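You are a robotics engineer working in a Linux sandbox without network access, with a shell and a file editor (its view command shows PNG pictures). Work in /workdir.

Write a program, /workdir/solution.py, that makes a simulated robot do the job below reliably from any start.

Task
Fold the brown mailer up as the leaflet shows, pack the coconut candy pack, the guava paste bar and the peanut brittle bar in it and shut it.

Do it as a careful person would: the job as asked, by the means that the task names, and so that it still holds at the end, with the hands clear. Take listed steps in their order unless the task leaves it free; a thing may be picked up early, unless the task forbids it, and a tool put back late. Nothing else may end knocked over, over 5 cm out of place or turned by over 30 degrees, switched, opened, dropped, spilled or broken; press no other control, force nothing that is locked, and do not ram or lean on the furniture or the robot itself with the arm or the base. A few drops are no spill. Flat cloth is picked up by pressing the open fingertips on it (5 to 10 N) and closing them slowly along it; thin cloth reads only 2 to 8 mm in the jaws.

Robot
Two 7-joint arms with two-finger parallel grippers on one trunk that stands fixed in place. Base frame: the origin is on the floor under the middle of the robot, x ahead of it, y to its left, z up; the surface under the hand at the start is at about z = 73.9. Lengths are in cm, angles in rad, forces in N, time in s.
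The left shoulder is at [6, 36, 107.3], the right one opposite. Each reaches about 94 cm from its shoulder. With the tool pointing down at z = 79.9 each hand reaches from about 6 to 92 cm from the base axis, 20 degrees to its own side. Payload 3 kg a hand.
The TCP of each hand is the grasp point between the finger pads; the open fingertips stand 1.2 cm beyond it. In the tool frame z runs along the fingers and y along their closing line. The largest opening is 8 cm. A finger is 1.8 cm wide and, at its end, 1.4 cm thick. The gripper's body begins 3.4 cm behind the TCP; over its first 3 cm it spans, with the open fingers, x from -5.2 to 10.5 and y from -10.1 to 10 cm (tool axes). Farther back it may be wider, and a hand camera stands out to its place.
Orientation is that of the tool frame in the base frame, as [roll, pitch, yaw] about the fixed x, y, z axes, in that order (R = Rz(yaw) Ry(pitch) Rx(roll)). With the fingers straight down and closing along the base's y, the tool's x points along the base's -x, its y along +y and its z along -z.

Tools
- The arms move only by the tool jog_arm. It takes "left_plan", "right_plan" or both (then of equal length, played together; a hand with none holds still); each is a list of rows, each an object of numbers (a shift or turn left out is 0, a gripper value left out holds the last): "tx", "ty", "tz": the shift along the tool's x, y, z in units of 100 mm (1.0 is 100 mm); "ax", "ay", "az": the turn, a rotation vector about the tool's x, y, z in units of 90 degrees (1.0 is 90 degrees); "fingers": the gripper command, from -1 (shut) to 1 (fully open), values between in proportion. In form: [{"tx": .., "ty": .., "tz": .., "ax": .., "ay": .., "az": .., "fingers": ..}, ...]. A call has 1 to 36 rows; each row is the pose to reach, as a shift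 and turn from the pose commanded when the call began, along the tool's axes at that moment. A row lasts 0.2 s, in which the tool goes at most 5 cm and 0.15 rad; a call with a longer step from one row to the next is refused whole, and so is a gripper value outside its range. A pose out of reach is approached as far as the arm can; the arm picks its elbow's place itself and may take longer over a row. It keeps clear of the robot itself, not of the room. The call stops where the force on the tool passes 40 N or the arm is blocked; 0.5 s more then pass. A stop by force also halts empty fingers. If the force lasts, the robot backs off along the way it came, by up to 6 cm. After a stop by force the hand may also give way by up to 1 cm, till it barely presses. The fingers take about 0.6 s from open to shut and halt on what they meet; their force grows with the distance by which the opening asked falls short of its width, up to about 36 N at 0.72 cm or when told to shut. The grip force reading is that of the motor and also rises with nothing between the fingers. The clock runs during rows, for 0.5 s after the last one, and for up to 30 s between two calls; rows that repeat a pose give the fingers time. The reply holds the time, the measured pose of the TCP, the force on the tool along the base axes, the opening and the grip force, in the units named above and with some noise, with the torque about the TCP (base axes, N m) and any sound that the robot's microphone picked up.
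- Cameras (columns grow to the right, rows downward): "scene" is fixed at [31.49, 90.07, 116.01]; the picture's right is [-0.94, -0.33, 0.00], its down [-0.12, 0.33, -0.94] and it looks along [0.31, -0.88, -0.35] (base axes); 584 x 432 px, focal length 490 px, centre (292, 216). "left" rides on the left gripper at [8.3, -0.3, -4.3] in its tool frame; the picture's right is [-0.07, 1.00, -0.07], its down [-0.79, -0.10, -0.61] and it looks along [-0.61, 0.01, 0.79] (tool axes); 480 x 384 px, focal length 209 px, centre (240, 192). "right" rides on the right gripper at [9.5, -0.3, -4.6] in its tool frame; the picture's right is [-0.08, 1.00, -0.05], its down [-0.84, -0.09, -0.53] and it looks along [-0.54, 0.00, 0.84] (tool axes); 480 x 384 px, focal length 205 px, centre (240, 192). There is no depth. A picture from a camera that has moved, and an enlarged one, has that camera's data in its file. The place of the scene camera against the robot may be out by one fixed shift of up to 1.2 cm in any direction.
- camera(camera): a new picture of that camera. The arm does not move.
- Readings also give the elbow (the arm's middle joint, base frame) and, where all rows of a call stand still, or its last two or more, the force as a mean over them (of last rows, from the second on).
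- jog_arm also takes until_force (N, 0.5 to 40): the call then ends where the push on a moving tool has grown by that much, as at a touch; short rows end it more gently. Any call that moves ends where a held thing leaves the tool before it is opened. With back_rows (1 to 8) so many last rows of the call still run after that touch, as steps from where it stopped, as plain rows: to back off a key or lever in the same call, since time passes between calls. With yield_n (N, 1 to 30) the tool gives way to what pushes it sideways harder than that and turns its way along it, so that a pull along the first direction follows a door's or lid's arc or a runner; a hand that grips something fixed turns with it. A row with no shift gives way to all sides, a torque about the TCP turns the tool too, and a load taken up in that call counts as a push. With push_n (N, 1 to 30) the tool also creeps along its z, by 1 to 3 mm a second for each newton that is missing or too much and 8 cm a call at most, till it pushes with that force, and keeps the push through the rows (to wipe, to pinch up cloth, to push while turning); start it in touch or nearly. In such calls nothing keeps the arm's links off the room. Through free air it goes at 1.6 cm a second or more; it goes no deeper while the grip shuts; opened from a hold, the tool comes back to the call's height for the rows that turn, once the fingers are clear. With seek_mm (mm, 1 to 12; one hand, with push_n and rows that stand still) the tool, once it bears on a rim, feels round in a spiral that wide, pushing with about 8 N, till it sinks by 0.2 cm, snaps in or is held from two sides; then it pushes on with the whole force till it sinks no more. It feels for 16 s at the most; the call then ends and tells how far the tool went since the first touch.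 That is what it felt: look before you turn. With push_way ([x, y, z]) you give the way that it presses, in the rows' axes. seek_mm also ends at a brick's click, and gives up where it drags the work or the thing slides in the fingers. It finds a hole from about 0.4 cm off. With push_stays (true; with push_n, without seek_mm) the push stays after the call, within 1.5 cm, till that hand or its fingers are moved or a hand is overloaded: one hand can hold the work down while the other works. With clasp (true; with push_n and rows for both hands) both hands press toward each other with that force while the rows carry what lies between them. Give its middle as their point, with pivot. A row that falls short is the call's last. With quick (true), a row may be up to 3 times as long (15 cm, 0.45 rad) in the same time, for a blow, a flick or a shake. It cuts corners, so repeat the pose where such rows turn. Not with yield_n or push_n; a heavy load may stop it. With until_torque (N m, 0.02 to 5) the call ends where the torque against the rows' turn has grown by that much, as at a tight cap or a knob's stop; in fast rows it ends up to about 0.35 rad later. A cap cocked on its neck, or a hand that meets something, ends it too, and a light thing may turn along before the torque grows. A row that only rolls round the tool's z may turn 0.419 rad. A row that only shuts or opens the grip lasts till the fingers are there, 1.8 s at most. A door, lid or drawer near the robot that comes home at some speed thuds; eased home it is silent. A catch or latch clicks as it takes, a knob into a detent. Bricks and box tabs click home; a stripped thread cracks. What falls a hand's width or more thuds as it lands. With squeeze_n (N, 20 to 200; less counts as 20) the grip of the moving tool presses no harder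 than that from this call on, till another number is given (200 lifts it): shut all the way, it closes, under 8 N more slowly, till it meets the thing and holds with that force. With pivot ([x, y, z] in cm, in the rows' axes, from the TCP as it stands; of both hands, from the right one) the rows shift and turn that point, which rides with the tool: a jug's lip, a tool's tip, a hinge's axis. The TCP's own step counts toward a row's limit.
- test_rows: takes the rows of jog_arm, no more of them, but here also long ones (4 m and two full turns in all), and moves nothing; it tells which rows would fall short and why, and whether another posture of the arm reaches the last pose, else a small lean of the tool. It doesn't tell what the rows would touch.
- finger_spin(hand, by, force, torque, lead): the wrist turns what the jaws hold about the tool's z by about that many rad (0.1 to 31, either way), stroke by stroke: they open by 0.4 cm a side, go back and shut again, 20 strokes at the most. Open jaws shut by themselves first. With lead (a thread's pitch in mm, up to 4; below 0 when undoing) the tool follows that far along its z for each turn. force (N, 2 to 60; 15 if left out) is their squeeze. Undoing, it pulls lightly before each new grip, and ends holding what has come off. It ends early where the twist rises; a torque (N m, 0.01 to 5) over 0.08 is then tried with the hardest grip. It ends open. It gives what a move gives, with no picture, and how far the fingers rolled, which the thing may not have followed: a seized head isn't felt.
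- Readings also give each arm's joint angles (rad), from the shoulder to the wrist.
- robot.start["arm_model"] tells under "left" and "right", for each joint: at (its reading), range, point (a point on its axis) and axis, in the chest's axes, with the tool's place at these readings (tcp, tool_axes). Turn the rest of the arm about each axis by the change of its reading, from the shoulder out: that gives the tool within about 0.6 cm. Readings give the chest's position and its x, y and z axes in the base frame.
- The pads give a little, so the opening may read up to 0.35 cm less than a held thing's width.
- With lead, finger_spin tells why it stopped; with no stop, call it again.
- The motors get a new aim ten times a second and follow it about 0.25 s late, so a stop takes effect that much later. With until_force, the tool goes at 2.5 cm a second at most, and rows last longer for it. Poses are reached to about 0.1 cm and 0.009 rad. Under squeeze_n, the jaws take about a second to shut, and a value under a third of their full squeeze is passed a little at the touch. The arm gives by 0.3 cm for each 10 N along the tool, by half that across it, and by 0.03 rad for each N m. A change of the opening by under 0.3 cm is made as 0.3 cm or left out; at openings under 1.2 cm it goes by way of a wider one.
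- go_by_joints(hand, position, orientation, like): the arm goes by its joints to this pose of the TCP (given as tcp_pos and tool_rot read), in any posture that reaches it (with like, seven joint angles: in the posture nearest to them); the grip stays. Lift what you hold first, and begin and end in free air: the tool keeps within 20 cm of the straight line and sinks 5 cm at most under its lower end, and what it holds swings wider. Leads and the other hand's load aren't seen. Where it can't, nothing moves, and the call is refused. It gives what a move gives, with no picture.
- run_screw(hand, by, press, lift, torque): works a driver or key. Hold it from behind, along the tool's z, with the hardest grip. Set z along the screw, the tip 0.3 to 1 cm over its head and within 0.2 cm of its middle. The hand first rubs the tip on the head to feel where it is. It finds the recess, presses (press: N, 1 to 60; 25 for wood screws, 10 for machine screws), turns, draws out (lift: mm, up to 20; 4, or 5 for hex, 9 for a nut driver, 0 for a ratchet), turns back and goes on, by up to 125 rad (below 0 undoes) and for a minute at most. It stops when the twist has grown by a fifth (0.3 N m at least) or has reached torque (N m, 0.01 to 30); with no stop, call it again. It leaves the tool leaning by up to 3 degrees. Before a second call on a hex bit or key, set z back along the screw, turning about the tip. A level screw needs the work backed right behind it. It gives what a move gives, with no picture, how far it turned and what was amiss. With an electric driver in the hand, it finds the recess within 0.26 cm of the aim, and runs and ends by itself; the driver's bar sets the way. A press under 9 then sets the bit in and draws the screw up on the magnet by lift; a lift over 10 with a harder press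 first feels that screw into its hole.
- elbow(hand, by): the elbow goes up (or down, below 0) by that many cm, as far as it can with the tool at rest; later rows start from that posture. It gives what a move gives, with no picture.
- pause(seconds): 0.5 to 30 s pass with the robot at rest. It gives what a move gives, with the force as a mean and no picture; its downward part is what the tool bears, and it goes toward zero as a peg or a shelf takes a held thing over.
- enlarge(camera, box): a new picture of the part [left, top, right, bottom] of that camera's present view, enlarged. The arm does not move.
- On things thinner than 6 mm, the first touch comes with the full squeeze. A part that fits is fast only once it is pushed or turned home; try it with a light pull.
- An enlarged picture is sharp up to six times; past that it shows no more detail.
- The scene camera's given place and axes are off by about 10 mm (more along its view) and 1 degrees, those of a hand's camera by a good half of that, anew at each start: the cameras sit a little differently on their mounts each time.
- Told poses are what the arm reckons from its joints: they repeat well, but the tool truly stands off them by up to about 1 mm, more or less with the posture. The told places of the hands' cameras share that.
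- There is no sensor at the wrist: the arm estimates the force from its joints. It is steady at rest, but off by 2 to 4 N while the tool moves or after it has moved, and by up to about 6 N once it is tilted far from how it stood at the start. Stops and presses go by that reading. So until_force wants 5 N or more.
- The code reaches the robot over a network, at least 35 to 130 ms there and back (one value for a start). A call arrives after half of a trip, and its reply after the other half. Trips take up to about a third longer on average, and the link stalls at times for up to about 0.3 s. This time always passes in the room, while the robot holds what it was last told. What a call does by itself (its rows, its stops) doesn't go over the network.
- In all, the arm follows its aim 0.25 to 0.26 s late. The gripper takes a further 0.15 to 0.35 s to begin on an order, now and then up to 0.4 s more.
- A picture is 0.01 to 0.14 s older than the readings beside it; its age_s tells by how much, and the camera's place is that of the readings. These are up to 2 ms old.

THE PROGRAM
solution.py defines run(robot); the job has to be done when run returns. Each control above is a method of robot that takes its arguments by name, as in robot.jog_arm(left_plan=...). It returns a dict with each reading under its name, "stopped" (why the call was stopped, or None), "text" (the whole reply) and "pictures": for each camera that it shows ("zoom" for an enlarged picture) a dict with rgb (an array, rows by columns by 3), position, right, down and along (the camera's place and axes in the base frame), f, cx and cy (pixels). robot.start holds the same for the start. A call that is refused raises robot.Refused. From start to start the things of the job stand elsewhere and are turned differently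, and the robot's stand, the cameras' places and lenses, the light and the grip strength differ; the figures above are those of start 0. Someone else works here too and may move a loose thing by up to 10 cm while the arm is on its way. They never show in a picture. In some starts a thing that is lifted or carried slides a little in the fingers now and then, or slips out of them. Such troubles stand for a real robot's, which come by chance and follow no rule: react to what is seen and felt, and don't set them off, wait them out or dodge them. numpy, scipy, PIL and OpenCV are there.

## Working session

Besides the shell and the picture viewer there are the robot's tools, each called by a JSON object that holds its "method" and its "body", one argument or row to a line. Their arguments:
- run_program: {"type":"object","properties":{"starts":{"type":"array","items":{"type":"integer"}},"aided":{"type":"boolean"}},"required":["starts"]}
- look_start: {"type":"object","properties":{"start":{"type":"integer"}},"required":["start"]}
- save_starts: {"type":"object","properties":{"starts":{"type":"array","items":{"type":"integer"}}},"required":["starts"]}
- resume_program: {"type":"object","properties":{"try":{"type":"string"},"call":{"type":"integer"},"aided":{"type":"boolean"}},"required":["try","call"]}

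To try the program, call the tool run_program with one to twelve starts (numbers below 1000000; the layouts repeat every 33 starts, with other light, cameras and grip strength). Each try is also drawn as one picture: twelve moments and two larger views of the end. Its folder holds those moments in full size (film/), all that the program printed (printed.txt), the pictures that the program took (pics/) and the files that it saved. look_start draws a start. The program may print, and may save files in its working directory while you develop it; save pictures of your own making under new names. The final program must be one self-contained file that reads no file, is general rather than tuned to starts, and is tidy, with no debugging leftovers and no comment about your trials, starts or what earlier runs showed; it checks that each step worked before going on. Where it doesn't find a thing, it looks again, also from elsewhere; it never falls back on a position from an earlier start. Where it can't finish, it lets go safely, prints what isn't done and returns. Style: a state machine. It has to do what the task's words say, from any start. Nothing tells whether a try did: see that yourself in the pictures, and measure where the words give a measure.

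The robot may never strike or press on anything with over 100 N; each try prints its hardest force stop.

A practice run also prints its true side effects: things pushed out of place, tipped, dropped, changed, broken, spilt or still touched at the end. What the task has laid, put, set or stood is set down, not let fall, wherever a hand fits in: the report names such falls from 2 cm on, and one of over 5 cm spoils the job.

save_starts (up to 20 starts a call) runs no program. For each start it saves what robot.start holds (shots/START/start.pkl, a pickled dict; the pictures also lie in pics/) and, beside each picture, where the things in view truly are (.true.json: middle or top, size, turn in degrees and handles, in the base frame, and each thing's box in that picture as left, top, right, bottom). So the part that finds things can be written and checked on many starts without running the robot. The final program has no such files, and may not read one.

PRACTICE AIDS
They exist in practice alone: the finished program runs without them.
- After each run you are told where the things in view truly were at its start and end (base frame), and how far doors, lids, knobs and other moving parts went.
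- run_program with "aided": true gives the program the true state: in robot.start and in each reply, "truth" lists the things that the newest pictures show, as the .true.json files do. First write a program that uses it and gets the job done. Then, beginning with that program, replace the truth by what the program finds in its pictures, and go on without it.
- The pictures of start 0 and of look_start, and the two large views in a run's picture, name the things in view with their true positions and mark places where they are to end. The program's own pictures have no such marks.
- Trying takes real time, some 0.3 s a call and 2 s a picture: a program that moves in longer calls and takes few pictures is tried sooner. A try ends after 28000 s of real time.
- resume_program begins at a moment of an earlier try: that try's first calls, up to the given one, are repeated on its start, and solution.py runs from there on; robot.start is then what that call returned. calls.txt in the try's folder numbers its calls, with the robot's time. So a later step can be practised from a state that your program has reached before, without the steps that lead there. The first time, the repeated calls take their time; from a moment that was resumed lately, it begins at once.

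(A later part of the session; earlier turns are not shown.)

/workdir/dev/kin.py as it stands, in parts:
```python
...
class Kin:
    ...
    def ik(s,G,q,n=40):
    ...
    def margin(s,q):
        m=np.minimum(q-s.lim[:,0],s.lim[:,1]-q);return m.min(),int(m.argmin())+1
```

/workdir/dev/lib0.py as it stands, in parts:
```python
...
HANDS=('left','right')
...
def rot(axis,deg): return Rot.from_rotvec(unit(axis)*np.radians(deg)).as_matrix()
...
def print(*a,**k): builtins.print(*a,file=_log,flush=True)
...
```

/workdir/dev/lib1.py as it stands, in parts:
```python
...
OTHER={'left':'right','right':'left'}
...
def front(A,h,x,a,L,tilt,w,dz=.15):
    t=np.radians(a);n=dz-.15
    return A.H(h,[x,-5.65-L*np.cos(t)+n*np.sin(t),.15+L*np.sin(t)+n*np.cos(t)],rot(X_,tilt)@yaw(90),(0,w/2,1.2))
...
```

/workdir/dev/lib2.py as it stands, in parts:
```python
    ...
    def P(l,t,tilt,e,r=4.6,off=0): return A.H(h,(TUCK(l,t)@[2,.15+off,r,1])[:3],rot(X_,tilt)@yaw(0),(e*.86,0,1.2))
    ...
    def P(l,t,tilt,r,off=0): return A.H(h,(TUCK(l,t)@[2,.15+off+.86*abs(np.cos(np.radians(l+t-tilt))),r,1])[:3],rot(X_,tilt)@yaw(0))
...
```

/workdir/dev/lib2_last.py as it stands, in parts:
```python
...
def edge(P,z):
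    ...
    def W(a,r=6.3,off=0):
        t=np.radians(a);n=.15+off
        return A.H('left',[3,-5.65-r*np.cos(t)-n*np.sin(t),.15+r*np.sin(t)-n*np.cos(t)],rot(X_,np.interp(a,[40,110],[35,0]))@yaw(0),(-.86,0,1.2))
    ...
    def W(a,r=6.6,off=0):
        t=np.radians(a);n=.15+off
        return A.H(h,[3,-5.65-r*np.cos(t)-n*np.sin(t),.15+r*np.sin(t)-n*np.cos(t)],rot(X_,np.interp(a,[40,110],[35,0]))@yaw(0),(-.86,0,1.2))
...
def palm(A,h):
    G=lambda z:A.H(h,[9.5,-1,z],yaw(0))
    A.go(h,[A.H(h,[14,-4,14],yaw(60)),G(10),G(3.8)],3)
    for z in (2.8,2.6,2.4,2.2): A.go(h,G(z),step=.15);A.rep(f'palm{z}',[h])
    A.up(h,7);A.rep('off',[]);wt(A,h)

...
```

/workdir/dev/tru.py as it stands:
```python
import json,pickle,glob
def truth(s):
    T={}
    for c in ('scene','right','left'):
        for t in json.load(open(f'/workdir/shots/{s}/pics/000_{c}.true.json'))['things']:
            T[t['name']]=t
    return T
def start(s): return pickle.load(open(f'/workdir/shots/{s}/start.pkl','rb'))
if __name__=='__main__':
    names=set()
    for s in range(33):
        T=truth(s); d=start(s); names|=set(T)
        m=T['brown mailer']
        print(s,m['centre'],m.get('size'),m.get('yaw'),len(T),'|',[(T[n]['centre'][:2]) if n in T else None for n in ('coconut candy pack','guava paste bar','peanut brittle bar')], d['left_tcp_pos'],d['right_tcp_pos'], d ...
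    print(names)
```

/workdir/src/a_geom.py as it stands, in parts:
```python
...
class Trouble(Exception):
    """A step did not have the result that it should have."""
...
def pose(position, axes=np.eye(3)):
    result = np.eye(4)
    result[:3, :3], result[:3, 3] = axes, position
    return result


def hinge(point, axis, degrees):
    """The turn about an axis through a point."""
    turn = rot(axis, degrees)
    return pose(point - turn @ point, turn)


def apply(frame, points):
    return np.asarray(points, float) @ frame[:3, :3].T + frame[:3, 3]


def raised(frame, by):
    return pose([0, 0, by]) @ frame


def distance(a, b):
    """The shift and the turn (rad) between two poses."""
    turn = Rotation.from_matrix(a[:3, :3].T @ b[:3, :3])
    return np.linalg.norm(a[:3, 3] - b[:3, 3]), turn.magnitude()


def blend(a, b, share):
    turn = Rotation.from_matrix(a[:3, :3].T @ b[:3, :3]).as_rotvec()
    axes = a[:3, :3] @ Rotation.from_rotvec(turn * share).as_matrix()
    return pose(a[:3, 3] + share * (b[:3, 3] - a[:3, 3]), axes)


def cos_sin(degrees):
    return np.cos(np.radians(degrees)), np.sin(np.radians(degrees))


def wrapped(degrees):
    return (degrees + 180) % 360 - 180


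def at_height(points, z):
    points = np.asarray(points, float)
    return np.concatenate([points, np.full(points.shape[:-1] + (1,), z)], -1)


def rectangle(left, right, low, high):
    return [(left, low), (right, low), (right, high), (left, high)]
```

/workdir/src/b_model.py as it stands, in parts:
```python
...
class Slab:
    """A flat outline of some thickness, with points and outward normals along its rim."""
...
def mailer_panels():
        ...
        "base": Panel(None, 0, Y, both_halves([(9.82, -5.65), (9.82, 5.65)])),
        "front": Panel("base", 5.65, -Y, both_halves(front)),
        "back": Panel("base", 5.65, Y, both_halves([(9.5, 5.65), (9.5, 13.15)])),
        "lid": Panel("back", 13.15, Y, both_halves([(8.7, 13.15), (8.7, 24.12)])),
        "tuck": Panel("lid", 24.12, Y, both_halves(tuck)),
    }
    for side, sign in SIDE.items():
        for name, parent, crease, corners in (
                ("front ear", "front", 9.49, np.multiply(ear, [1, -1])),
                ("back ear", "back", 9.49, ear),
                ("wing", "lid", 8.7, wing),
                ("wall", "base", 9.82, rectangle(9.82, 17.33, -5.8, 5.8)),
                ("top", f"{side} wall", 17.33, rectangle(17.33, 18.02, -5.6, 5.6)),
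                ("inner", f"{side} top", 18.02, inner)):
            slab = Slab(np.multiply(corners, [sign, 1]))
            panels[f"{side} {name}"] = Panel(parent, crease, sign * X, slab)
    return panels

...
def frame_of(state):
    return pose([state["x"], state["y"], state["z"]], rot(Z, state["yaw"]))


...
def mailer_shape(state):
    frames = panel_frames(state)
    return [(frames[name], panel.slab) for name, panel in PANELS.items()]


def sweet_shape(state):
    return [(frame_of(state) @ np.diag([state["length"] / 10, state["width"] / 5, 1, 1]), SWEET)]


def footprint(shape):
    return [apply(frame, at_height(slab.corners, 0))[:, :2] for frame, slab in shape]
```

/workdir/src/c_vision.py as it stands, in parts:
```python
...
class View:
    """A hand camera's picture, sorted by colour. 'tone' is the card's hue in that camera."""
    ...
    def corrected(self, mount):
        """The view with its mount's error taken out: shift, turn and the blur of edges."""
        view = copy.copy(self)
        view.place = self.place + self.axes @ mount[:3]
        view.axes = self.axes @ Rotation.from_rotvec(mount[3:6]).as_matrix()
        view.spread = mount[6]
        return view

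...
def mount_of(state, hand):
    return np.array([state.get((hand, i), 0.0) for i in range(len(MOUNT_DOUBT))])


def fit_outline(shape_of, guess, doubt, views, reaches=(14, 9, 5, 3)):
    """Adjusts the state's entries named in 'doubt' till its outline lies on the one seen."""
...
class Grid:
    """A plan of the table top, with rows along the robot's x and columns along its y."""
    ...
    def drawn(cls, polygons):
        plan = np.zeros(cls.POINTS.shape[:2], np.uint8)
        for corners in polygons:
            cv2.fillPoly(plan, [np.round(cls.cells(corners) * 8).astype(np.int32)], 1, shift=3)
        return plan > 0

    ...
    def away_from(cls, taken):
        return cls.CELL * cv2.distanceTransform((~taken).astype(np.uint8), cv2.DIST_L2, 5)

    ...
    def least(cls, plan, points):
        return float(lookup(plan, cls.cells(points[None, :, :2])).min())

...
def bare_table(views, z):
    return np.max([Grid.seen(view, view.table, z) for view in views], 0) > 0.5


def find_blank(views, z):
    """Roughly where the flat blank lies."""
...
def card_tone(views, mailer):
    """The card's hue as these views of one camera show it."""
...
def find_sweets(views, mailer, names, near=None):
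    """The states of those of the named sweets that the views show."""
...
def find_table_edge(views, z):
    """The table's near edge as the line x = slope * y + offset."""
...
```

```bash
cd /workdir; cat > src/d_arms.py <<'E'
# ---------------------------------------------------------------- moving

TIP = 1.2
FINGER_HALF_WIDTH, FINGER_THICKNESS = 0.86, 1.33
SHOULDER = {"left": np.array([6.0, 36.0]), "right": np.array([6.0, -36.0])}
NEAR_REACH, FAR_REACH = 28.5, 80.0
HAND_OUTLINE = np.array([(11, 0, 0), (2.6, 10.2, 0), (-2.6, 10.2, 0), (-5.2, 0, 0),
                         (-2.6, -10.2, 0), (2.6, -10.2, 0)])
CAMERA_SIDE, BLIND_SIDE = (FINGER_HALF_WIDTH, 0, 0), (-FINGER_HALF_WIDTH, 0, 0)


def facing(yaw, lean=0, nod=0):
    """Fingers down, the camera to the front (yaw 0) or outward (yaw 90).

    'lean' tips the wrist outward and 'nod' tips it to the front.
    """
    return rot(X, nod) @ rot(Y, lean) @ rot(Z, yaw) @ np.column_stack([-Y, -X, -Z])


def tool_at(point, axes, spot=(0, 0, 0)):
    """The tool pose that puts 'spot' (tool axes, from between the fingertips) on a point."""
    return pose(point - axes @ (spot + TIP * Z), axes)


def mirrored(hand, tool):
    return tool if hand == "right" else np.diag([-1, 1, 1, 1]) @ tool @ np.diag([1, -1, 1, 1])


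def reach_of(hand, point):
    return np.linalg.norm(point[..., :2] - SHOULDER[hand], axis=-1)


def easy_yaw(hand, point):
    """Where the camera points when the wrist is in the middle of its range."""
    x, y = point[:2] - SHOULDER[hand]
    return np.degrees(np.arctan2(y, x)) - 135 * SIDE[hand]


def twist_of(hand, tool):
    return wrapped(np.degrees(np.arctan2(tool[1, 0], tool[0, 0])) - easy_yaw(hand, tool[:3, 3]))


class Arms:
    """Moves the tools through poses in the base frame."""

    def __init__(self, robot):
        self.robot, self.reading = robot, robot.start
        self.aim = {hand: self.measured(hand) for hand in HANDS}

    def measured(self, hand):
        axes = Rotation.from_euler("xyz", self.reading[f"{hand}_tool_rot"]).as_matrix()
        return pose(self.reading[f"{hand}_tcp_pos"], axes)

    def opening(self, hand):
        return self.reading[f"{hand}_width"]

    def wait(self, seconds):
        self.reading = self.robot.pause(seconds=seconds)

    def picture(self, hand):
        self.reading = self.robot.camera(camera=hand)
        return self.reading["pictures"][hand]

    def row(self, hand, tool, opening):
        change = np.linalg.inv(self.aim[hand]) @ tool
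        turn = Rotation.from_matrix(change[:3, :3]).as_rotvec() / (np.pi / 2)
        row = dict(zip(("tx", "ty", "tz", "ax", "ay", "az"), map(float, [*change[:3, 3] / 10, *turn])))
        if opening is not None:
            row["fingers"] = float(np.clip(opening / 4 - 1, -1, 1))
        return row

    def move(self, ways, jaws=None, step=3.0, turn=0.14, holding=False, **options):
        """Leads each hand through its poses. 'jaws' is an opening, or one for each pose."""
        count = max(map(len, ways.values()))
        ways = {hand: [self.aim[hand], *way] + [way[-1]] * (count - len(way)) for hand, way in ways.items()}
        rows = []
        for i in range(count):
            gaps = [distance(way[i], way[i + 1]) for way in ways.values()]
            parts = max(1, int(np.ceil(np.max(np.divide(gaps, [step, turn])) - 1e-6)))
            opening = jaws[i] if np.ndim(jaws) else jaws
            rows += [({hand: blend(way[i], way[i + 1], (j + 1) / parts) for hand, way in ways.items()}, opening)
                     for j in range(parts)]
        while rows:
            batch = rows[:36]
            plans = {f"{hand}_plan": [self.row(hand, tools[hand], opening) for tools, opening in batch]
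                     for hand in ways}
            self.reading = self.robot.jog_arm(**plans, **options)
            stop = self.reading["stopped"] or next((key for key in self.reading if "out of reach" in key), None)
            if not stop:
                self.aim.update(batch[-1][0])
                rows = rows[len(batch):]
                continue
            self.aim.update({hand: self.measured(hand) for hand in ways})
            if holding or "left the tool" not in stop:
                raise Trouble(stop)
            rows = rows[int(stop.split("row ")[1].split()[0]) - 1:]

    def go(self, hand, way, jaws=None, **options):
        self.move({hand: [way] if isinstance(way, np.ndarray) else way}, jaws, **options)

    def lift(self, hand, by, **options):
        self.go(hand, raised(self.aim[hand], by), **options)

    def set_jaws(self, hand, *openings, **options):
        self.go(hand, [self.aim[hand]] * len(openings), openings, **options)

    def route(self, hand, goal):
        """A way to a far pose that keeps off the shoulder and within the wrist's range."""
        start, way = self.aim[hand], []
        twists = twist_of(hand, start), twist_of(hand, goal)
        for share in (0.25, 0.5, 0.75):
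            point = start[:3, 3] + share * (goal[:3, 3] - start[:3, 3])
            stretch = max(1, NEAR_REACH / reach_of(hand, point))
            point[:2] = SHOULDER[hand] + stretch * (point[:2] - SHOULDER[hand])
            way.append(pose(point, facing(90 + easy_yaw(hand, point) + np.interp(share, [0, 1], twists))))
        return way + [goal]


E
cat > src/e_plan.py <<'E'
# ---------------------------------------------------------------- planning

WALL = 7.45
FRONT_CREASE, BACK_CREASE = -5.65, 5.65
GRIP_X = 7.5
OVERHANG = 2.9
BLANK_RIM = at_height(np.concatenate([panel.slab.rim[::3] for panel in PANELS.values()]), 0)


def zone(half):
    return Slab(half + [(-x, y) for x, y in half[::-1]], spacing=2)


LOW_ZONE = zone([(15, -13), (27, -6), (29, 3), (29, 14), (16, 23), (8, 31)])
HIGH_ZONE = zone([(40, -8), (40, 21), (22, 24), (15, 34)])


class Table:
    """The table's near edge, its outline and the room between the tall things on it."""

    def __init__(self, views, mailer, sweets):
        self.z = mailer["z"]
        self.slope, self.offset = find_table_edge(views, self.z)
        things = [mailer_shape(mailer), *map(sweet_shape, sweets.values())]
        flat = bare_table(views, self.z) | (Grid.away_from(Grid.drawn(footprint(sum(things, [])))) < 1.5)
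        flat &= self.depth(Grid.POINTS) > 0
        flat = cv2.morphologyEx(flat.astype(np.uint8), cv2.MORPH_CLOSE, np.ones((5, 5))) > 0
        self.inside = Grid.away_from(~flat)
        tall = ~flat & (self.depth(Grid.POINTS) > 22)
        self.room = Grid.away_from(tall) - Grid.away_from(~tall)

    def depth(self, points):
        """How far points lie behind the near edge."""
        return (points[..., 0] - self.slope * points[..., 1] - self.offset) / np.hypot(1, self.slope)

    def crowding(self, points, wanted):
        return max(0, wanted - Grid.least(self.room, points))

    def work_place(self):
        """Where both arms have room to fold the mailer."""
        def cost(place):
            frame = frame_of(place)
            feet = self.depth(apply(frame, [(-10, -6, 0), (10, -6, 0), (-24, 2, 0), (24, 2, 0)]))
            return (abs(place["x"] - 44) + 0.3 * abs(place["y"] + 3) + 0.4 * abs(place["yaw"] + 90)
                    + 8 * max(0, 3 - feet.min()) + 6 * self.crowding(apply(frame, at_height(HIGH_ZONE.rim, 0)), 2))

        return min(({"x": x, "y": y, "z": self.z, "yaw": yaw} for x in range(42, 56)
                    for y in range(-24, 13, 2) for yaw in range(-102, -77, 4)), key=cost)

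    def edge_place(self, work):
        """Where the front wall juts over the edge so that a finger gets under it, and whose finger."""
        options = []
        for hand, y, yaw in itertools.product(HANDS, range(-26, 27, 2), range(-106, -73, 4)):
            point = np.array([self.slope * y + self.offset, y, self.z])
            frame = pose(point, rot(Z, yaw)) @ pose([-GRIP_X * SIDE[hand], WALL - FRONT_CREASE - OVERHANG, 0])
            feet = self.depth(apply(frame, [(-10, -6, 0), (10, -6, 0)]))
            cost = (0.3 * np.hypot(frame[0, 3] - work["x"], frame[1, 3] - work["y"]) + 0.2 * abs(yaw - work["yaw"])
                    + 4 * max(0, 2.5 - feet.min()) + 4 * max(0, 37 - reach_of(hand, point))
                    + 6 * self.crowding(apply(frame, BLANK_RIM), 2.5))
            options.append((cost, hand, {"x": frame[0, 3], "y": frame[1, 3], "z": self.z, "yaw": yaw}))
        return min(options, key=lambda option: option[0])[1:]

    def slide_path(self, start, goal):
        """Places of the blank from start to goal that keep it on the table and off other things."""
        def cost(path):
            frames = [frame_of(place) for place in path]
            rims = [apply(frame, BLANK_RIM) for frame in frames]
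            return (len(path) + 5 * sum(self.crowding(rim, 2.5) ** 2 for rim in rims)
                    + 0.1 * sum(max(0, -4 - self.depth(rim).min()) for rim in rims)
                    + 5 * sum(max(0, 8 - self.depth(apply(frame, 4.4 * Y))) for frame in frames))

        paths = [places_between(start, goal)]
        middle = places_between(start, goal, 2)[1]
        for x, y in itertools.product(range(-12, 13, 6), range(-18, 19, 6)):
            via = {"x": middle["x"] + x, "y": middle["y"] + y}
            for stops in ([{**middle, **via}], [{**start, **via}, {**goal, **via}]):
                stops = [start, *stops, goal]
                paths.append([start] + [p for a, b in zip(stops, stops[1:]) for p in places_between(a, b)[1:]])
        return min(paths, key=cost)

    def stroke(self, path):
        """The pair of inner corners by which two fingertips take the blank farthest along a path.

        Gives the number of places reached and, for each hand, its corner and its yaw.
        """
        frames, options = [frame_of(place) for place in path], []
        for corner in itertools.product((-1, 1), repeat=2):
            grips, scores = {}, []
            for hand in HANDS:
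                choices = [(np.multiply(corner, SIDE[hand]), yaw) for yaw in (0, 90, 180, 270)]
                ratings = [self.rate_grip(hand, frames, *choice) for choice in choices]
                scores.append(max(ratings))
                grips[hand] = choices[ratings.index(max(ratings))]
            options.append((min(count for count, _ in scores), sum(ease for _, ease in scores), grips))
        count, _, grips = max(options, key=lambda option: option[:2])
        return count, grips

    def rate_grip(self, hand, frames, corner, yaw):
        strains = []
        for frame in frames:
            tool = frame @ corner_tool(corner, yaw, 0, 0)
            crossed = SIDE[hand] * (tool[1, 3] - frame[1, 3])
            twist, crowding = abs(twist_of(hand, tool)), self.crowding(apply(tool, HAND_OUTLINE), 4)
            if not NEAR_REACH < reach_of(hand, tool[:3, 3]) < FAR_REACH or crossed > -2 or twist > 145 or crowding > 4:
                break
            strains.append(twist / 30 + crowding + crossed / 4)
        return len(strains), -max(strains, default=0)

    def sweet_grip(self, hand, sweet, others, shift=0.0):
        """The frame in which to take a sweet (x toward the camera), and the room for the fingers."""
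        away = Grid.away_from(Grid.drawn(footprint(sum(map(sweet_shape, others), []))))
        options = []
        for flip in (0, 180):
            frame = frame_of(sweet) @ pose([0, 0, 0], rot(Z, flip)) @ pose([shift, 0, 0])
            tool = frame @ tool_at([0, 0, 0], facing(90))
            fingers = min(1.0, Grid.least(away, apply(frame, at_height(rectangle(-1, 1, -5.7, 5.7), 0))))
            twist = abs(twist_of(hand, tool))
            cost = twist / 90 + 50 * (twist > 150) + self.crowding(apply(tool, HAND_OUTLINE), 3) - 3 * fingers
            options.append((cost, frame, fingers))
        return min(options, key=lambda option: option[0])[1:]

    def parking_place(self, hand, sweet, others, needed):
        """The nearest free spot for a sweet outside the room that is needed."""
        away = Grid.away_from(Grid.drawn(footprint(sum(map(sweet_shape, others), []))))
        reach = reach_of(hand, Grid.POINTS)
        margins = [Grid.away_from(needed) - 8, self.inside - 7, away - 10, (self.room - 13) / 2,
                   reach - NEAR_REACH - 6, FAR_REACH - 8 - reach]
        way = np.linalg.norm(Grid.POINTS - [sweet["x"], sweet["y"]], axis=-1)
        score = np.minimum(np.min(margins, 0), 0) - 0.02 * way
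        return Grid.POINTS[np.unravel_index(score.argmax(), score.shape)]


def places_between(a, b, count=None):
    change = {"x": b["x"] - a["x"], "y": b["y"] - a["y"], "yaw": wrapped(b["yaw"] - a["yaw"])}
    count = count or 1 + int(np.hypot(np.hypot(change["x"], change["y"]) / 2, change["yaw"] / 5))
    return [{**a, **{key: a[key] + change[key] * i / count for key in change}} for i in range(count + 1)]


def corner_tool(corner, yaw, gap, z):
    """Shut fingertips in the flat blank's inner corner between an ear and a side wall."""
    half = (FINGER_HALF_WIDTH, FINGER_THICKNESS) if yaw % 180 else (FINGER_THICKNESS, FINGER_HALF_WIDTH)
    return tool_at([*corner * (np.add([14.75, 5.8], half) + 0.15 + gap), z], facing(yaw))


def room_needed(path, work):
    """The part of the table that the blank and the hands pass over."""
    places = path + places_between(path[-1], work)
    swept = [corners for place in places for corners in footprint(mailer_shape(place))]
    hands = apply(frame_of(work), at_height(LOW_ZONE.corners, 0))[:, :2]
    return Grid.drawn(swept + [hands])


E
cat > src/f_job.py <<'E'
# ---------------------------------------------------------------- the job

LID_LENGTH = 10.97
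POSE_DOUBT = {"x": 0.5, "y": 0.5, "yaw": 2}


def lid_frame(lid):
    """On the lid's crease of the formed tray, with z along the lid."""
    return pose([0, BACK_CREASE, 7.65], rot(X, lid))


def tuck_frame(lid, tuck):
    return lid_frame(lid) @ pose([0, 0, LID_LENGTH], rot(X, tuck))


class Job:
    """Each state is a method that does one step, checks it and returns the next state."""

    def __init__(self, robot):
        self.robot, self.arms = robot, Arms(robot)
        self.tones, self.mounts = {}, {}
        self.mailer, self.sweets, self.table = None, {}, None
        self.survey_views = []
        self.work = self.edge = self.path = None
        self.first = self.holder = None
        self.done = set()

    # -- poses

    def at(self, hand, point, axes, spot=(0, 0, 0), on=np.eye(4)):
        """A tool pose in the mailer's frame, or in a frame 'on' it."""
        return frame_of(self.mailer) @ mirrored(hand, on @ tool_at(point, axes, spot))

    def overhead(self, hand, aside, ahead, z, axes):
        return pose([0, 0, 0], rot(Z, -90)) @ mirrored(hand, tool_at([aside, ahead, z], axes))

    def ready(self, hand):
        """Beside and above the mailer, with the camera on it."""
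        return self.at(hand, [18, -3, 21], facing(60))

    def on_front(self, hand, angle, length=4.6):
        """Round the front wall, 'length' from its crease, when it stands at that angle."""
        c, s = cos_sin(angle)
        return self.at(hand, [GRIP_X, FRONT_CREASE - length * c, CARD / 2 + length * s], facing(90, nod=90 - angle))

    def under_front(self, hand, angle, nod, opening, depth=2.4, gap=0.0):
        """With the outer finger's pad against the front wall's free edge."""
        c, s = cos_sin(angle)
        return self.at(hand, [GRIP_X, FRONT_CREASE - WALL * c - gap, WALL * s], facing(90, nod=nod),
                       (0, opening / 2, -depth))

    def on_rim(self, hand, above=0):
        """Where a hand holds the upright front wall, leaning out of the other's way."""
        return self.at(hand, [7.6, FRONT_CREASE, 5.1], facing(90, 15), (0, 0, above))

    # -- looking

    def view(self, hand):
        return View(self.arms.picture(hand), hand, self.tones[hand]).corrected(self.mounts[hand])

    def rise(self):
        """Both empty hands straight up, over everything on the table."""
        self.arms.move({hand: [raised(tool, max(0, 106 - tool[2, 3]))] for hand, tool in self.arms.aim.items()},
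                       step=4.5)

    def go_overhead(self, *station):
        self.arms.move({hand: self.arms.route(hand, self.overhead(hand, *station)) for hand in HANDS}, 8, step=4.5)

    def track(self, views, *folds):
        """Brings the mailer's place and the named fold angles up to date."""
        doubt = {**POSE_DOUBT, **{fold: 8 for fold in folds}}
        fit = fit_outline(mailer_shape, self.mailer, doubt, views)
        if fit.matched < 25:
            raise Trouble("the mailer is not where it was")
        self.mailer = fit.state

    def look(self, hand, *folds):
        self.arms.go(hand, self.ready(hand), 8)
        self.track([self.view(hand)], *folds)
        self.arms.aim[hand] = self.arms.measured(hand)

    # -- holding

    def pinch(self, hand, what):
        """Shuts the jaws gently on a single sheet of card."""
        self.arms.set_jaws(hand, *np.linspace(self.arms.opening(hand), 1.3, 7)[1:])
        self.arms.set_jaws(hand, 0)
        self.check_pinch(hand, what)

    def check_pinch(self, hand, what):
        if not 0.12 < self.arms.opening(hand) < 0.5:
            raise Trouble(f"the {hand} hand does not hold {what}")

    def press_flat(self, hand, point, axes, opening, depth=0.3):
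        """Holds a flat panel down on the table."""
        self.arms.go(hand, self.at(hand, [*point, 2], axes, CAMERA_SIDE), opening)
        self.arms.go(hand, self.at(hand, [*point, -depth], axes, CAMERA_SIDE), step=0.25)

    def stand_front_up(self, hand):
        self.arms.go(hand, [self.on_front(hand, angle) for angle in (67, 78, 90)], holding=True)
        self.holder, self.mailer["front"] = hand, 90

    def free(self, hand):
        """Frees this hand by giving the front wall to the other."""
        other = OTHER[hand]
        if self.holder == other:
            self.check_pinch(other, "the front wall")
            return
        self.look(other, "back", "lid", "tuck")
        self.arms.go(other, [self.at(other, [16, -7, 15], facing(75)), self.on_rim(other, 5), self.on_rim(other)], 3)
        self.pinch(other, "the front wall")
        if self.holder:
            self.arms.set_jaws(hand, 3)
            self.arms.go(hand, [self.on_rim(hand, 5), self.at(hand, [18, -7, 15], facing(75))])
        self.arms.lift(other, -0.2, step=0.1)
        self.holder = other

    def pick(self, hand, name, shift=0.0, lean=0):
        """Takes a sweet by its long sides and lifts it clear of the others."""
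        others = [state for other, state in self.sweets.items() if other != name]
        frame, _ = self.table.sweet_grip(hand, self.sweets[name], others, shift)
        self.arms.go(hand, self.arms.route(hand, frame @ tool_at([0, 0, 24], facing(90))), 8, step=4.5)
        for height in (24, 11, 11, 11):
            self.arms.go(hand, frame @ tool_at([0, 0, height], facing(90)))
            expected = self.sweets[name]
            seen = find_sweets([self.view(hand)], self.mailer, [name], expected)
            if not seen:
                raise Trouble(f"the {name} is not where it was")
            sweet = self.sweets[name] = seen[name]
            frame, _ = self.table.sweet_grip(hand, sweet, others, shift)
            if height < 20 and np.hypot(sweet["x"] - expected["x"], sweet["y"] - expected["y"]) < 1:
                break
        self.arms.aim[hand] = self.arms.measured(hand)
        grip = frame @ tool_at([0, 0, 0.5], facing(90, lean))
        self.arms.go(hand, raised(grip, 2.5), min(8, sweet["width"] + 2.4))
        self.arms.go(hand, grip, step=0.5, until_force=12)
        if name == COCONUT:
            self.arms.set_jaws(hand, *np.linspace(sweet["width"], sweet["width"] - 2.1, 4))
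        else:
            self.arms.set_jaws(hand, 0, squeeze_n=20)
        if self.arms.opening(hand) < 2.5:
            raise Trouble(f"the {name} is not between the fingers")
        self.arms.go(hand, raised(grip, 3.5), step=1, holding=True)
        return grip

    def release(self, hand, name):
        self.arms.set_jaws(hand, min(self.sweets[name]["width"] + 0.7, 6.2), squeeze_n=200)

    # -- states: getting ready

    def survey(self):
        """Finds the blank, and by its known outline how the hand cameras really sit."""
        self.rise()
        pictures = []
        for station in STATIONS:
            self.go_overhead(*station)
            pictures += [(self.arms.picture(hand), hand) for hand in HANDS]
        views = [View(*picture) for picture in pictures]
        self.mailer = find_blank(views, 74.0)
        self.tones = {hand: card_tone([v for v in views if v.hand == hand], self.mailer) for hand in HANDS}
        self.survey_views = [View(picture, hand, self.tones[hand]) for picture, hand in pictures]
        self.calibrate({"z": 1.5})
        return self.feel_table

    def calibrate(self, also):
        mounts = {(hand, i): doubt for hand in HANDS for i, doubt in enumerate(MOUNT_DOUBT)}
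        fit = fit_outline(mailer_shape, self.mailer, {"x": 3, "y": 3, "yaw": 5, **mounts, **also},
                          self.survey_views, (16, 12, 8, 5, 3, 3))
        if fit.share < 0.6:
            raise Trouble("the pictures do not agree on where the mailer lies")
        self.mounts = {hand: mount_of(fit.state, hand) for hand in HANDS}
        self.mailer = {key: fit.state[key] for key in PIVOT}
        views = [view.corrected(self.mounts[view.hand]) for view in self.survey_views]
        self.sweets = find_sweets(views, self.mailer, SWEETS)
        if len(self.sweets) < len(SWEETS):
            raise Trouble("not all the sweets are to be seen")
        self.table = Table(views, self.mailer, self.sweets)

    def feel_table(self):
        """Measures the table's height with the fingertips of both hands."""
        things = [mailer_shape(self.mailer), *map(sweet_shape, self.sweets.values())]
        bare = ((Grid.away_from(Grid.drawn(footprint(sum(things, [])))) > 4)
                & (self.table.inside > 4) & (self.table.room > 13))
        heights = []
        for hand in HANDS:
            spots = Grid.POINTS[bare & (reach_of(hand, Grid.POINTS) > 33) & (Grid.POINTS[..., 1] * SIDE[hand] < 0)]
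            spot = spots[np.linalg.norm(spots - [46, -18 * SIDE[hand]], axis=1).argmin()]
            touch = tool_at([*spot, self.mailer["z"]], facing(90 + easy_yaw(hand, spot)))
            self.arms.go(hand, self.arms.route(hand, raised(touch, 28)) + [raised(touch, 1.2)], 0, step=4.5)
            self.arms.aim[hand] = self.arms.measured(hand)
            for _ in range(8):
                self.arms.lift(hand, -0.3, step=0.15)
                if self.arms.measured(hand)[2, 3] - self.arms.aim[hand][2, 3] > 0.15:
                    heights.append(self.arms.measured(hand)[2, 3] - TIP + 0.01)
                    break
            self.arms.lift(hand, 30, step=4.5)
        if len(heights) < 2 or np.ptp(heights) > 0.22:
            raise Trouble("the table is not where it was seen")
        self.mailer["z"] = np.mean(heights)
        self.calibrate({})
        self.work = self.table.work_place()
        self.first, self.edge = self.table.edge_place(self.work)
        return self.plan_slide

    def plan_slide(self):
        """Looks at the table afresh and decides what to move next."""
        self.rise()
        self.go_overhead(*STATIONS[-1])
        views = [self.view(hand) for hand in HANDS]
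        self.mailer = find_blank(views, self.table.z)
        self.track(views)
        self.sweets.update(find_sweets(views, self.mailer, SWEETS))
        self.path = self.table.slide_path(self.mailer, self.edge)
        return self.park_sweet if self.in_the_way() else self.slide_blank

    def in_the_way(self):
        away = Grid.away_from(room_needed(self.path, self.work))
        return [name for name, sweet in self.sweets.items()
                if away[Grid.drawn(footprint(sweet_shape(sweet)))].min() < 1]

    def park_sweet(self):
        """Sets a sweet down out of the mailer's way."""
        options = []
        for name, sweet in self.sweets.items():
            hand = "left" if sweet["y"] > self.mailer["y"] else "right"
            others = [state for state in self.sweets.values() if state is not sweet]
            room = self.table.sweet_grip(hand, sweet, others)[1]
            options.append((room > 0.4, name in self.in_the_way(), name, hand, others))
        *_, name, hand, others = max(options, key=lambda option: option[:2])
        spot = self.table.parking_place(hand, self.sweets[name], others, room_needed(self.path, self.work))
        grip = self.pick(hand, name)
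        twist = np.clip(twist_of(hand, grip), -90, 90)
        place = tool_at([*spot, self.table.z + 0.55], facing(90 + easy_yaw(hand, spot) + twist))
        self.arms.go(hand, self.arms.route(hand, raised(place, 3.5)), step=2, holding=True)
        self.arms.go(hand, place, step=0.7)
        self.release(hand, name)
        self.arms.lift(hand, 6)
        self.sweets[name].update(x=spot[0], y=spot[1], yaw=easy_yaw(hand, spot) + twist)
        return self.plan_slide

    def slide_blank(self):
        """Slides the blank toward the table's edge with a fingertip in two of its inner corners."""
        count, grips = self.table.stroke(self.path)
        if count < 2:
            raise Trouble("the hands have no room to slide the mailer")

        def tools(places, gap, *heights):
            return {hand: [frame_of(place) @ corner_tool(*grips[hand], gap, z) for place in places for z in heights]
                    for hand in HANDS}

        above = tools([self.mailer], 0.5, 29)
        self.arms.move({hand: self.arms.route(hand, above[hand][0]) for hand in HANDS}, 0, step=4.5)
        self.arms.move(tools([self.mailer], 0.5, 9), step=4.5)
        self.track([self.view(hand) for hand in HANDS])
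        self.arms.aim = {hand: self.arms.measured(hand) for hand in HANDS}
        self.arms.move(tools([self.mailer], 0.5, 2.5))
        self.arms.move(tools([self.mailer], 0.5, 0.08), step=0.4, until_force=12)
        self.arms.move(tools([self.mailer] + self.path[1:count], 0, 0.08), step=1.2)
        self.mailer = dict(self.path[count - 1])
        self.arms.move(tools([self.mailer], 0.4, 0.1, 6))
        return self.lift_front if count == len(self.path) else self.plan_slide

    # -- states: the tray

    def lift_front(self):
        """Lifts the jutting front wall from below and draws the mailer to the work place by it."""
        hand, other = self.first, OTHER[self.first]
        self.rise()
        self.go_overhead(*STATIONS[1])
        self.track([self.view(each) for each in HANDS])
        self.arms.aim = {each: self.arms.measured(each) for each in HANDS}
        opening, press = 6.5, facing(90, 15)
        start = self.under_front(hand, 0, 16, opening, 2.0, gap=1.2)
        self.arms.move({hand: self.arms.route(hand, raised(start, 6)),
                        other: self.arms.route(other, self.at(other, [7, 4, 8], press))}, opening, step=4.5)
        self.press_flat(other, [7, 4], press, 6)
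        self.arms.go(hand, [start] + [self.under_front(hand, angle, nod, opening, depth) for angle, nod, depth in (
            (0, 16, 2.0), (12, 21, 2.1), (24, 28, 2.4))] + [self.on_front(hand, 55)], step=1)
        self.pinch(hand, "the front wall")
        self.arms.lift(other, 10)
        self.stand_front_up(hand)
        ways = {hand: [], other: []}
        for self.mailer in places_between(self.mailer, self.work)[1:]:
            ways[hand].append(self.on_front(hand, 90))
            ways[other].append(self.at(other, [9, 4, 10], press))
        self.arms.move(ways, step=1, holding=True)
        self.arms.lift(hand, -0.4)
        return self.fold_back

    def fold_back(self):
        """Holds the lid down and swings the base over it, which creases the back wall."""
        hand, other = self.holder, OTHER[self.holder]
        self.look(other)
        grip = np.linalg.inv(frame_of(self.mailer)) @ self.arms.measured(hand)
        press = facing(180, nod=-22)
        self.arms.go(other, self.at(other, [10, 14, 6], facing(135)), 4)
        self.press_flat(other, [5, 21], press, 4, depth=0.5)

        def swung(angle, radius=11.4):
            c, s = cos_sin(angle)
            return frame_of(self.mailer) @ pose([0, 11.3 - radius * c, radius * s]) @ grip

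        self.arms.go(hand, [swung(angle) for angle in (*range(10, 131, 10), 137, 143, 148)], holding=True)
        self.arms.wait(6)
        self.arms.go(hand, [swung(angle) for angle in range(125, 79, -15)], holding=True)
        self.arms.go(other, [raised(self.arms.aim[other], 4), self.at(other, [16, 20, 12], facing(165)),
                             self.at(other, [30, 16, 22], facing(150)), self.at(other, [32, 3, 24], facing(90))])
        self.arms.go(hand, [swung(angle) for angle in range(70, 1, -12)] + [swung(0, 11.3)], holding=True)
        self.check_pinch(hand, "the front wall")
        self.mailer["back"] = 70
        return self.crease_back

    def crease_back(self):
        """Bends the back wall far over the base, so that it springs back to upright."""
        hand, other = self.holder, OTHER[self.holder]
        self.look(other, "back", "lid")
        press = facing(90, 15)
        self.arms.go(other, self.at(other, [22, 0, 14], press), 6)
        self.press_flat(other, [22, 0], press, 6)
        self.arms.go(hand, [self.on_front(hand, angle, 4.9) for angle in (78, 67, 55)])
        self.arms.set_jaws(hand, 4)
        self.holder, self.mailer["front"] = None, 48
        self.arms.go(hand, [self.on_front(hand, 55, 8.5), self.at(hand, [20, -6, 18], facing(90))])

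        def behind(angle, length=6.7):
            c, s = cos_sin(angle)
            point = [2, BACK_CREASE + length * c + CARD / 2 * s, CARD / 2 + length * s - CARD / 2 * c]
            return self.at(hand, point, facing(180, nod=-np.interp(angle, [125, 145], [12, 0])), BLIND_SIDE)

        over = [(105, 22), (118, 20), (126, 15), (128, 11), (128, 8)]
        self.arms.go(hand, [self.at(hand, [22, 14, 27], facing(150)), behind(55, 29), behind(56, 23)], 0)
        self.arms.go(hand, [behind(*place) for place in [(75, 22.5), (90, 22.5), *over, (130, 6.7)]])
        self.arms.go(hand, [behind(angle) for angle in range(139, 164, 6)], step=0.15)
        self.arms.wait(5)
        self.arms.go(hand, [behind(150), behind(135)] + [behind(*place) for place in [*over[::-1], (85, 23), (85, 29)]]
                     + [self.at(hand, [20, 3, 29], facing(120))])
        self.mailer["back"] = 88
        self.look(hand, "front", "back", "lid")
        start = self.under_front(hand, 30, 30, 5.4, gap=1)
        self.arms.go(hand, [self.at(hand, [14, -9, 16], facing(90)), raised(start, 5), start], 5.4)
        self.arms.go(hand, self.on_front(hand, 55), step=1)
        self.pinch(hand, "the front wall")
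        self.arms.go(other, [raised(self.arms.aim[other], 3), self.at(other, [24, -4, 14], facing(60))], 4)
        self.stand_front_up(hand)
        self.arms.lift(hand, -0.4)
        return self.fold_ears

    def next_hand(self, part):
        """The hand on a side where that part is still to do, made free to work."""
        hand = OTHER[self.holder]
        if (hand, part) in self.done:
            hand = self.holder
        self.free(hand)
        return hand

    def finished(self, hand, part):
        """Notes that one side's part is done, and tells whether both are."""
        self.done.add((hand, part))
        return (OTHER[hand], part) in self.done

    def fold_ears(self):
        hand = self.next_hand("ears")
        self.look(hand, "front", "back", "lid")
        self.fold_front_ear(hand)
        self.fold_back_ear(hand)
        return self.fold_wall if self.finished(hand, "ears") else self.fold_ears

    def fold_front_ear(self, hand, bend=150):
        """Sweeps the ear round with the shut fingers, far enough to spring back square."""
        def beside(angle, z=5.1, gap=0.0):
            c, s = cos_sin(angle)
            across, along = np.abs(cos_sin(angle + 25))
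            gap += CARD / 2 + FINGER_HALF_WIDTH * across + FINGER_THICKNESS * along
            return self.at(hand, [9.49 + 3.3 * c + gap * s, FRONT_CREASE + 3.3 * s - gap * c, z], facing(-25))

        self.arms.go(hand, [beside(0, 12, 1.2), beside(0, gap=1.2)] + [beside(a) for a in np.linspace(0, bend, 11)], 0)
        self.arms.wait(5)
        self.arms.go(hand, [beside(a) for a in np.linspace(bend, 60, 7)] + [beside(60, 12)])
        self.mailer[f"{hand} front ear"] = 87

    def fold_back_ear(self, hand, squeeze=2.2):
        """Pushes the ear in from the side and squeezes it against the back wall."""
        opening, axes = 4.6, facing(-90, 75, 15)

        def pushing(angle, length, z):
            c, s = cos_sin(angle)
            point = [9.69 + length * c + CARD / 2 * s, BACK_CREASE - length * s + CARD / 2 * c, z]
            return self.at(hand, point, axes, (0, -opening / 2 - 1.4 * (angle <= 90), 0))

        def astride(x, width):
            return self.at(hand, [x, 6.15, 5.6], axes, (0, width / 2, 0))

        self.arms.go(hand, [self.at(hand, [24, 0, 14], facing(-25)), self.at(hand, [24, 5, 10], facing(-60, 35))]
                     + [self.at(hand, [x, 11.8, z], axes) for x, z in ((20, 7), (16, 5), (12.6, 5))], opening)
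        self.arms.go(hand, [pushing(0, 3.8, 4), pushing(25, 4.4, 4), pushing(45, 4.6, 4.2)], step=1.5)
        self.arms.go(hand, [pushing(*place) for place in ((60, 4.5, 4.6), (75, 4.3, 5.0), (90, 4.1, 5.2), (105, 2.6, 5.4),
                                                          (120, 2.6, 5.4), (135, 2.7, 5.3))], step=0.6)
        self.arms.go(hand, astride(6.7, opening))
        for width in (3.4, squeeze):
            self.arms.go(hand, astride(6.7, width), width, step=0.2)
        self.arms.wait(5)
        self.arms.go(hand, astride(6.7, 3.4), 3.4, step=0.2)
        self.arms.go(hand, astride(9, 3.4), step=0.8)
        self.arms.go(hand, [astride(16, 3.4), self.at(hand, [22, 2, 8], axes)], step=1.5)
        self.arms.go(hand, self.at(hand, [24, -3, 15], facing(-25)))
        self.mailer[f"{hand} back ear"] = 87

    def fold_wall(self):
        hand = self.next_hand("wall")
        self.look(hand, "front", "back", "lid")
        self.raise_wall(hand)
        self.roll_wall(hand)
        self.seat_wall(hand)
        self.mailer.update({f"{hand} {panel}": 90 for panel in ("wall", "top", "inner", "front ear", "back ear")})
        return self.tip_lid_back if self.finished(hand, "wall") else self.fold_wall

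    def raise_wall(self, hand):
        """Tips the mailer so that a fingertip gets under the side wall, and leads the wall up and over."""
        holder, held = self.holder, self.arms.aim[self.holder]
        frame = frame_of(self.mailer)

        def tipped(angle):
            return frame @ hinge(5.8 * Y, X, -angle) @ np.linalg.inv(frame) @ raised(held, 0.2)

        def under(x, z):
            return self.at(hand, [x, -3.6, z], facing(-90, 45), CAMERA_SIDE)

        def over(x, z, lean):
            return self.at(hand, [x, -1, z], facing(0, lean), (0, FINGER_THICKNESS, 0))

        self.arms.go(hand, [self.at(hand, [24, -3, 15], facing(-25)), under(27, 9), under(27, 2.7)], 0)
        self.arms.go(holder, [tipped(angle) for angle in (5, 12, 19, 26)], step=1, holding=True)
        self.arms.go(hand, under(23.5, 2.7), step=1)
        self.arms.move({holder: [tipped(angle) for angle in (19, 12, 5, 2)],
                        hand: [under(23.3, 3.2), under(23.1, 3.7), under(22.9, 4.2), under(22.8, 4.5)]}, step=1)
        self.arms.go(holder, held, step=0.15)
        self.arms.go(hand, [under(21, 7.5), under(18.8, 9.8)], step=1)
        self.arms.go(hand, [over(*place) for place in ((18, 10, 50), (14, 10.4, 50), (9.8, 10.6, 45),
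                                                       (7.2, 10.2, 25), (5.2, 8.8, 5))], step=1)

    def roll_wall(self, hand):
        """Squeezes the inner wall down against the outer one and rocks its tabs into their slots."""
        def astride(x, width, z, lean=0):
            return self.at(hand, [x, -1, z], facing(0, lean), (0, -width / 2, 0))

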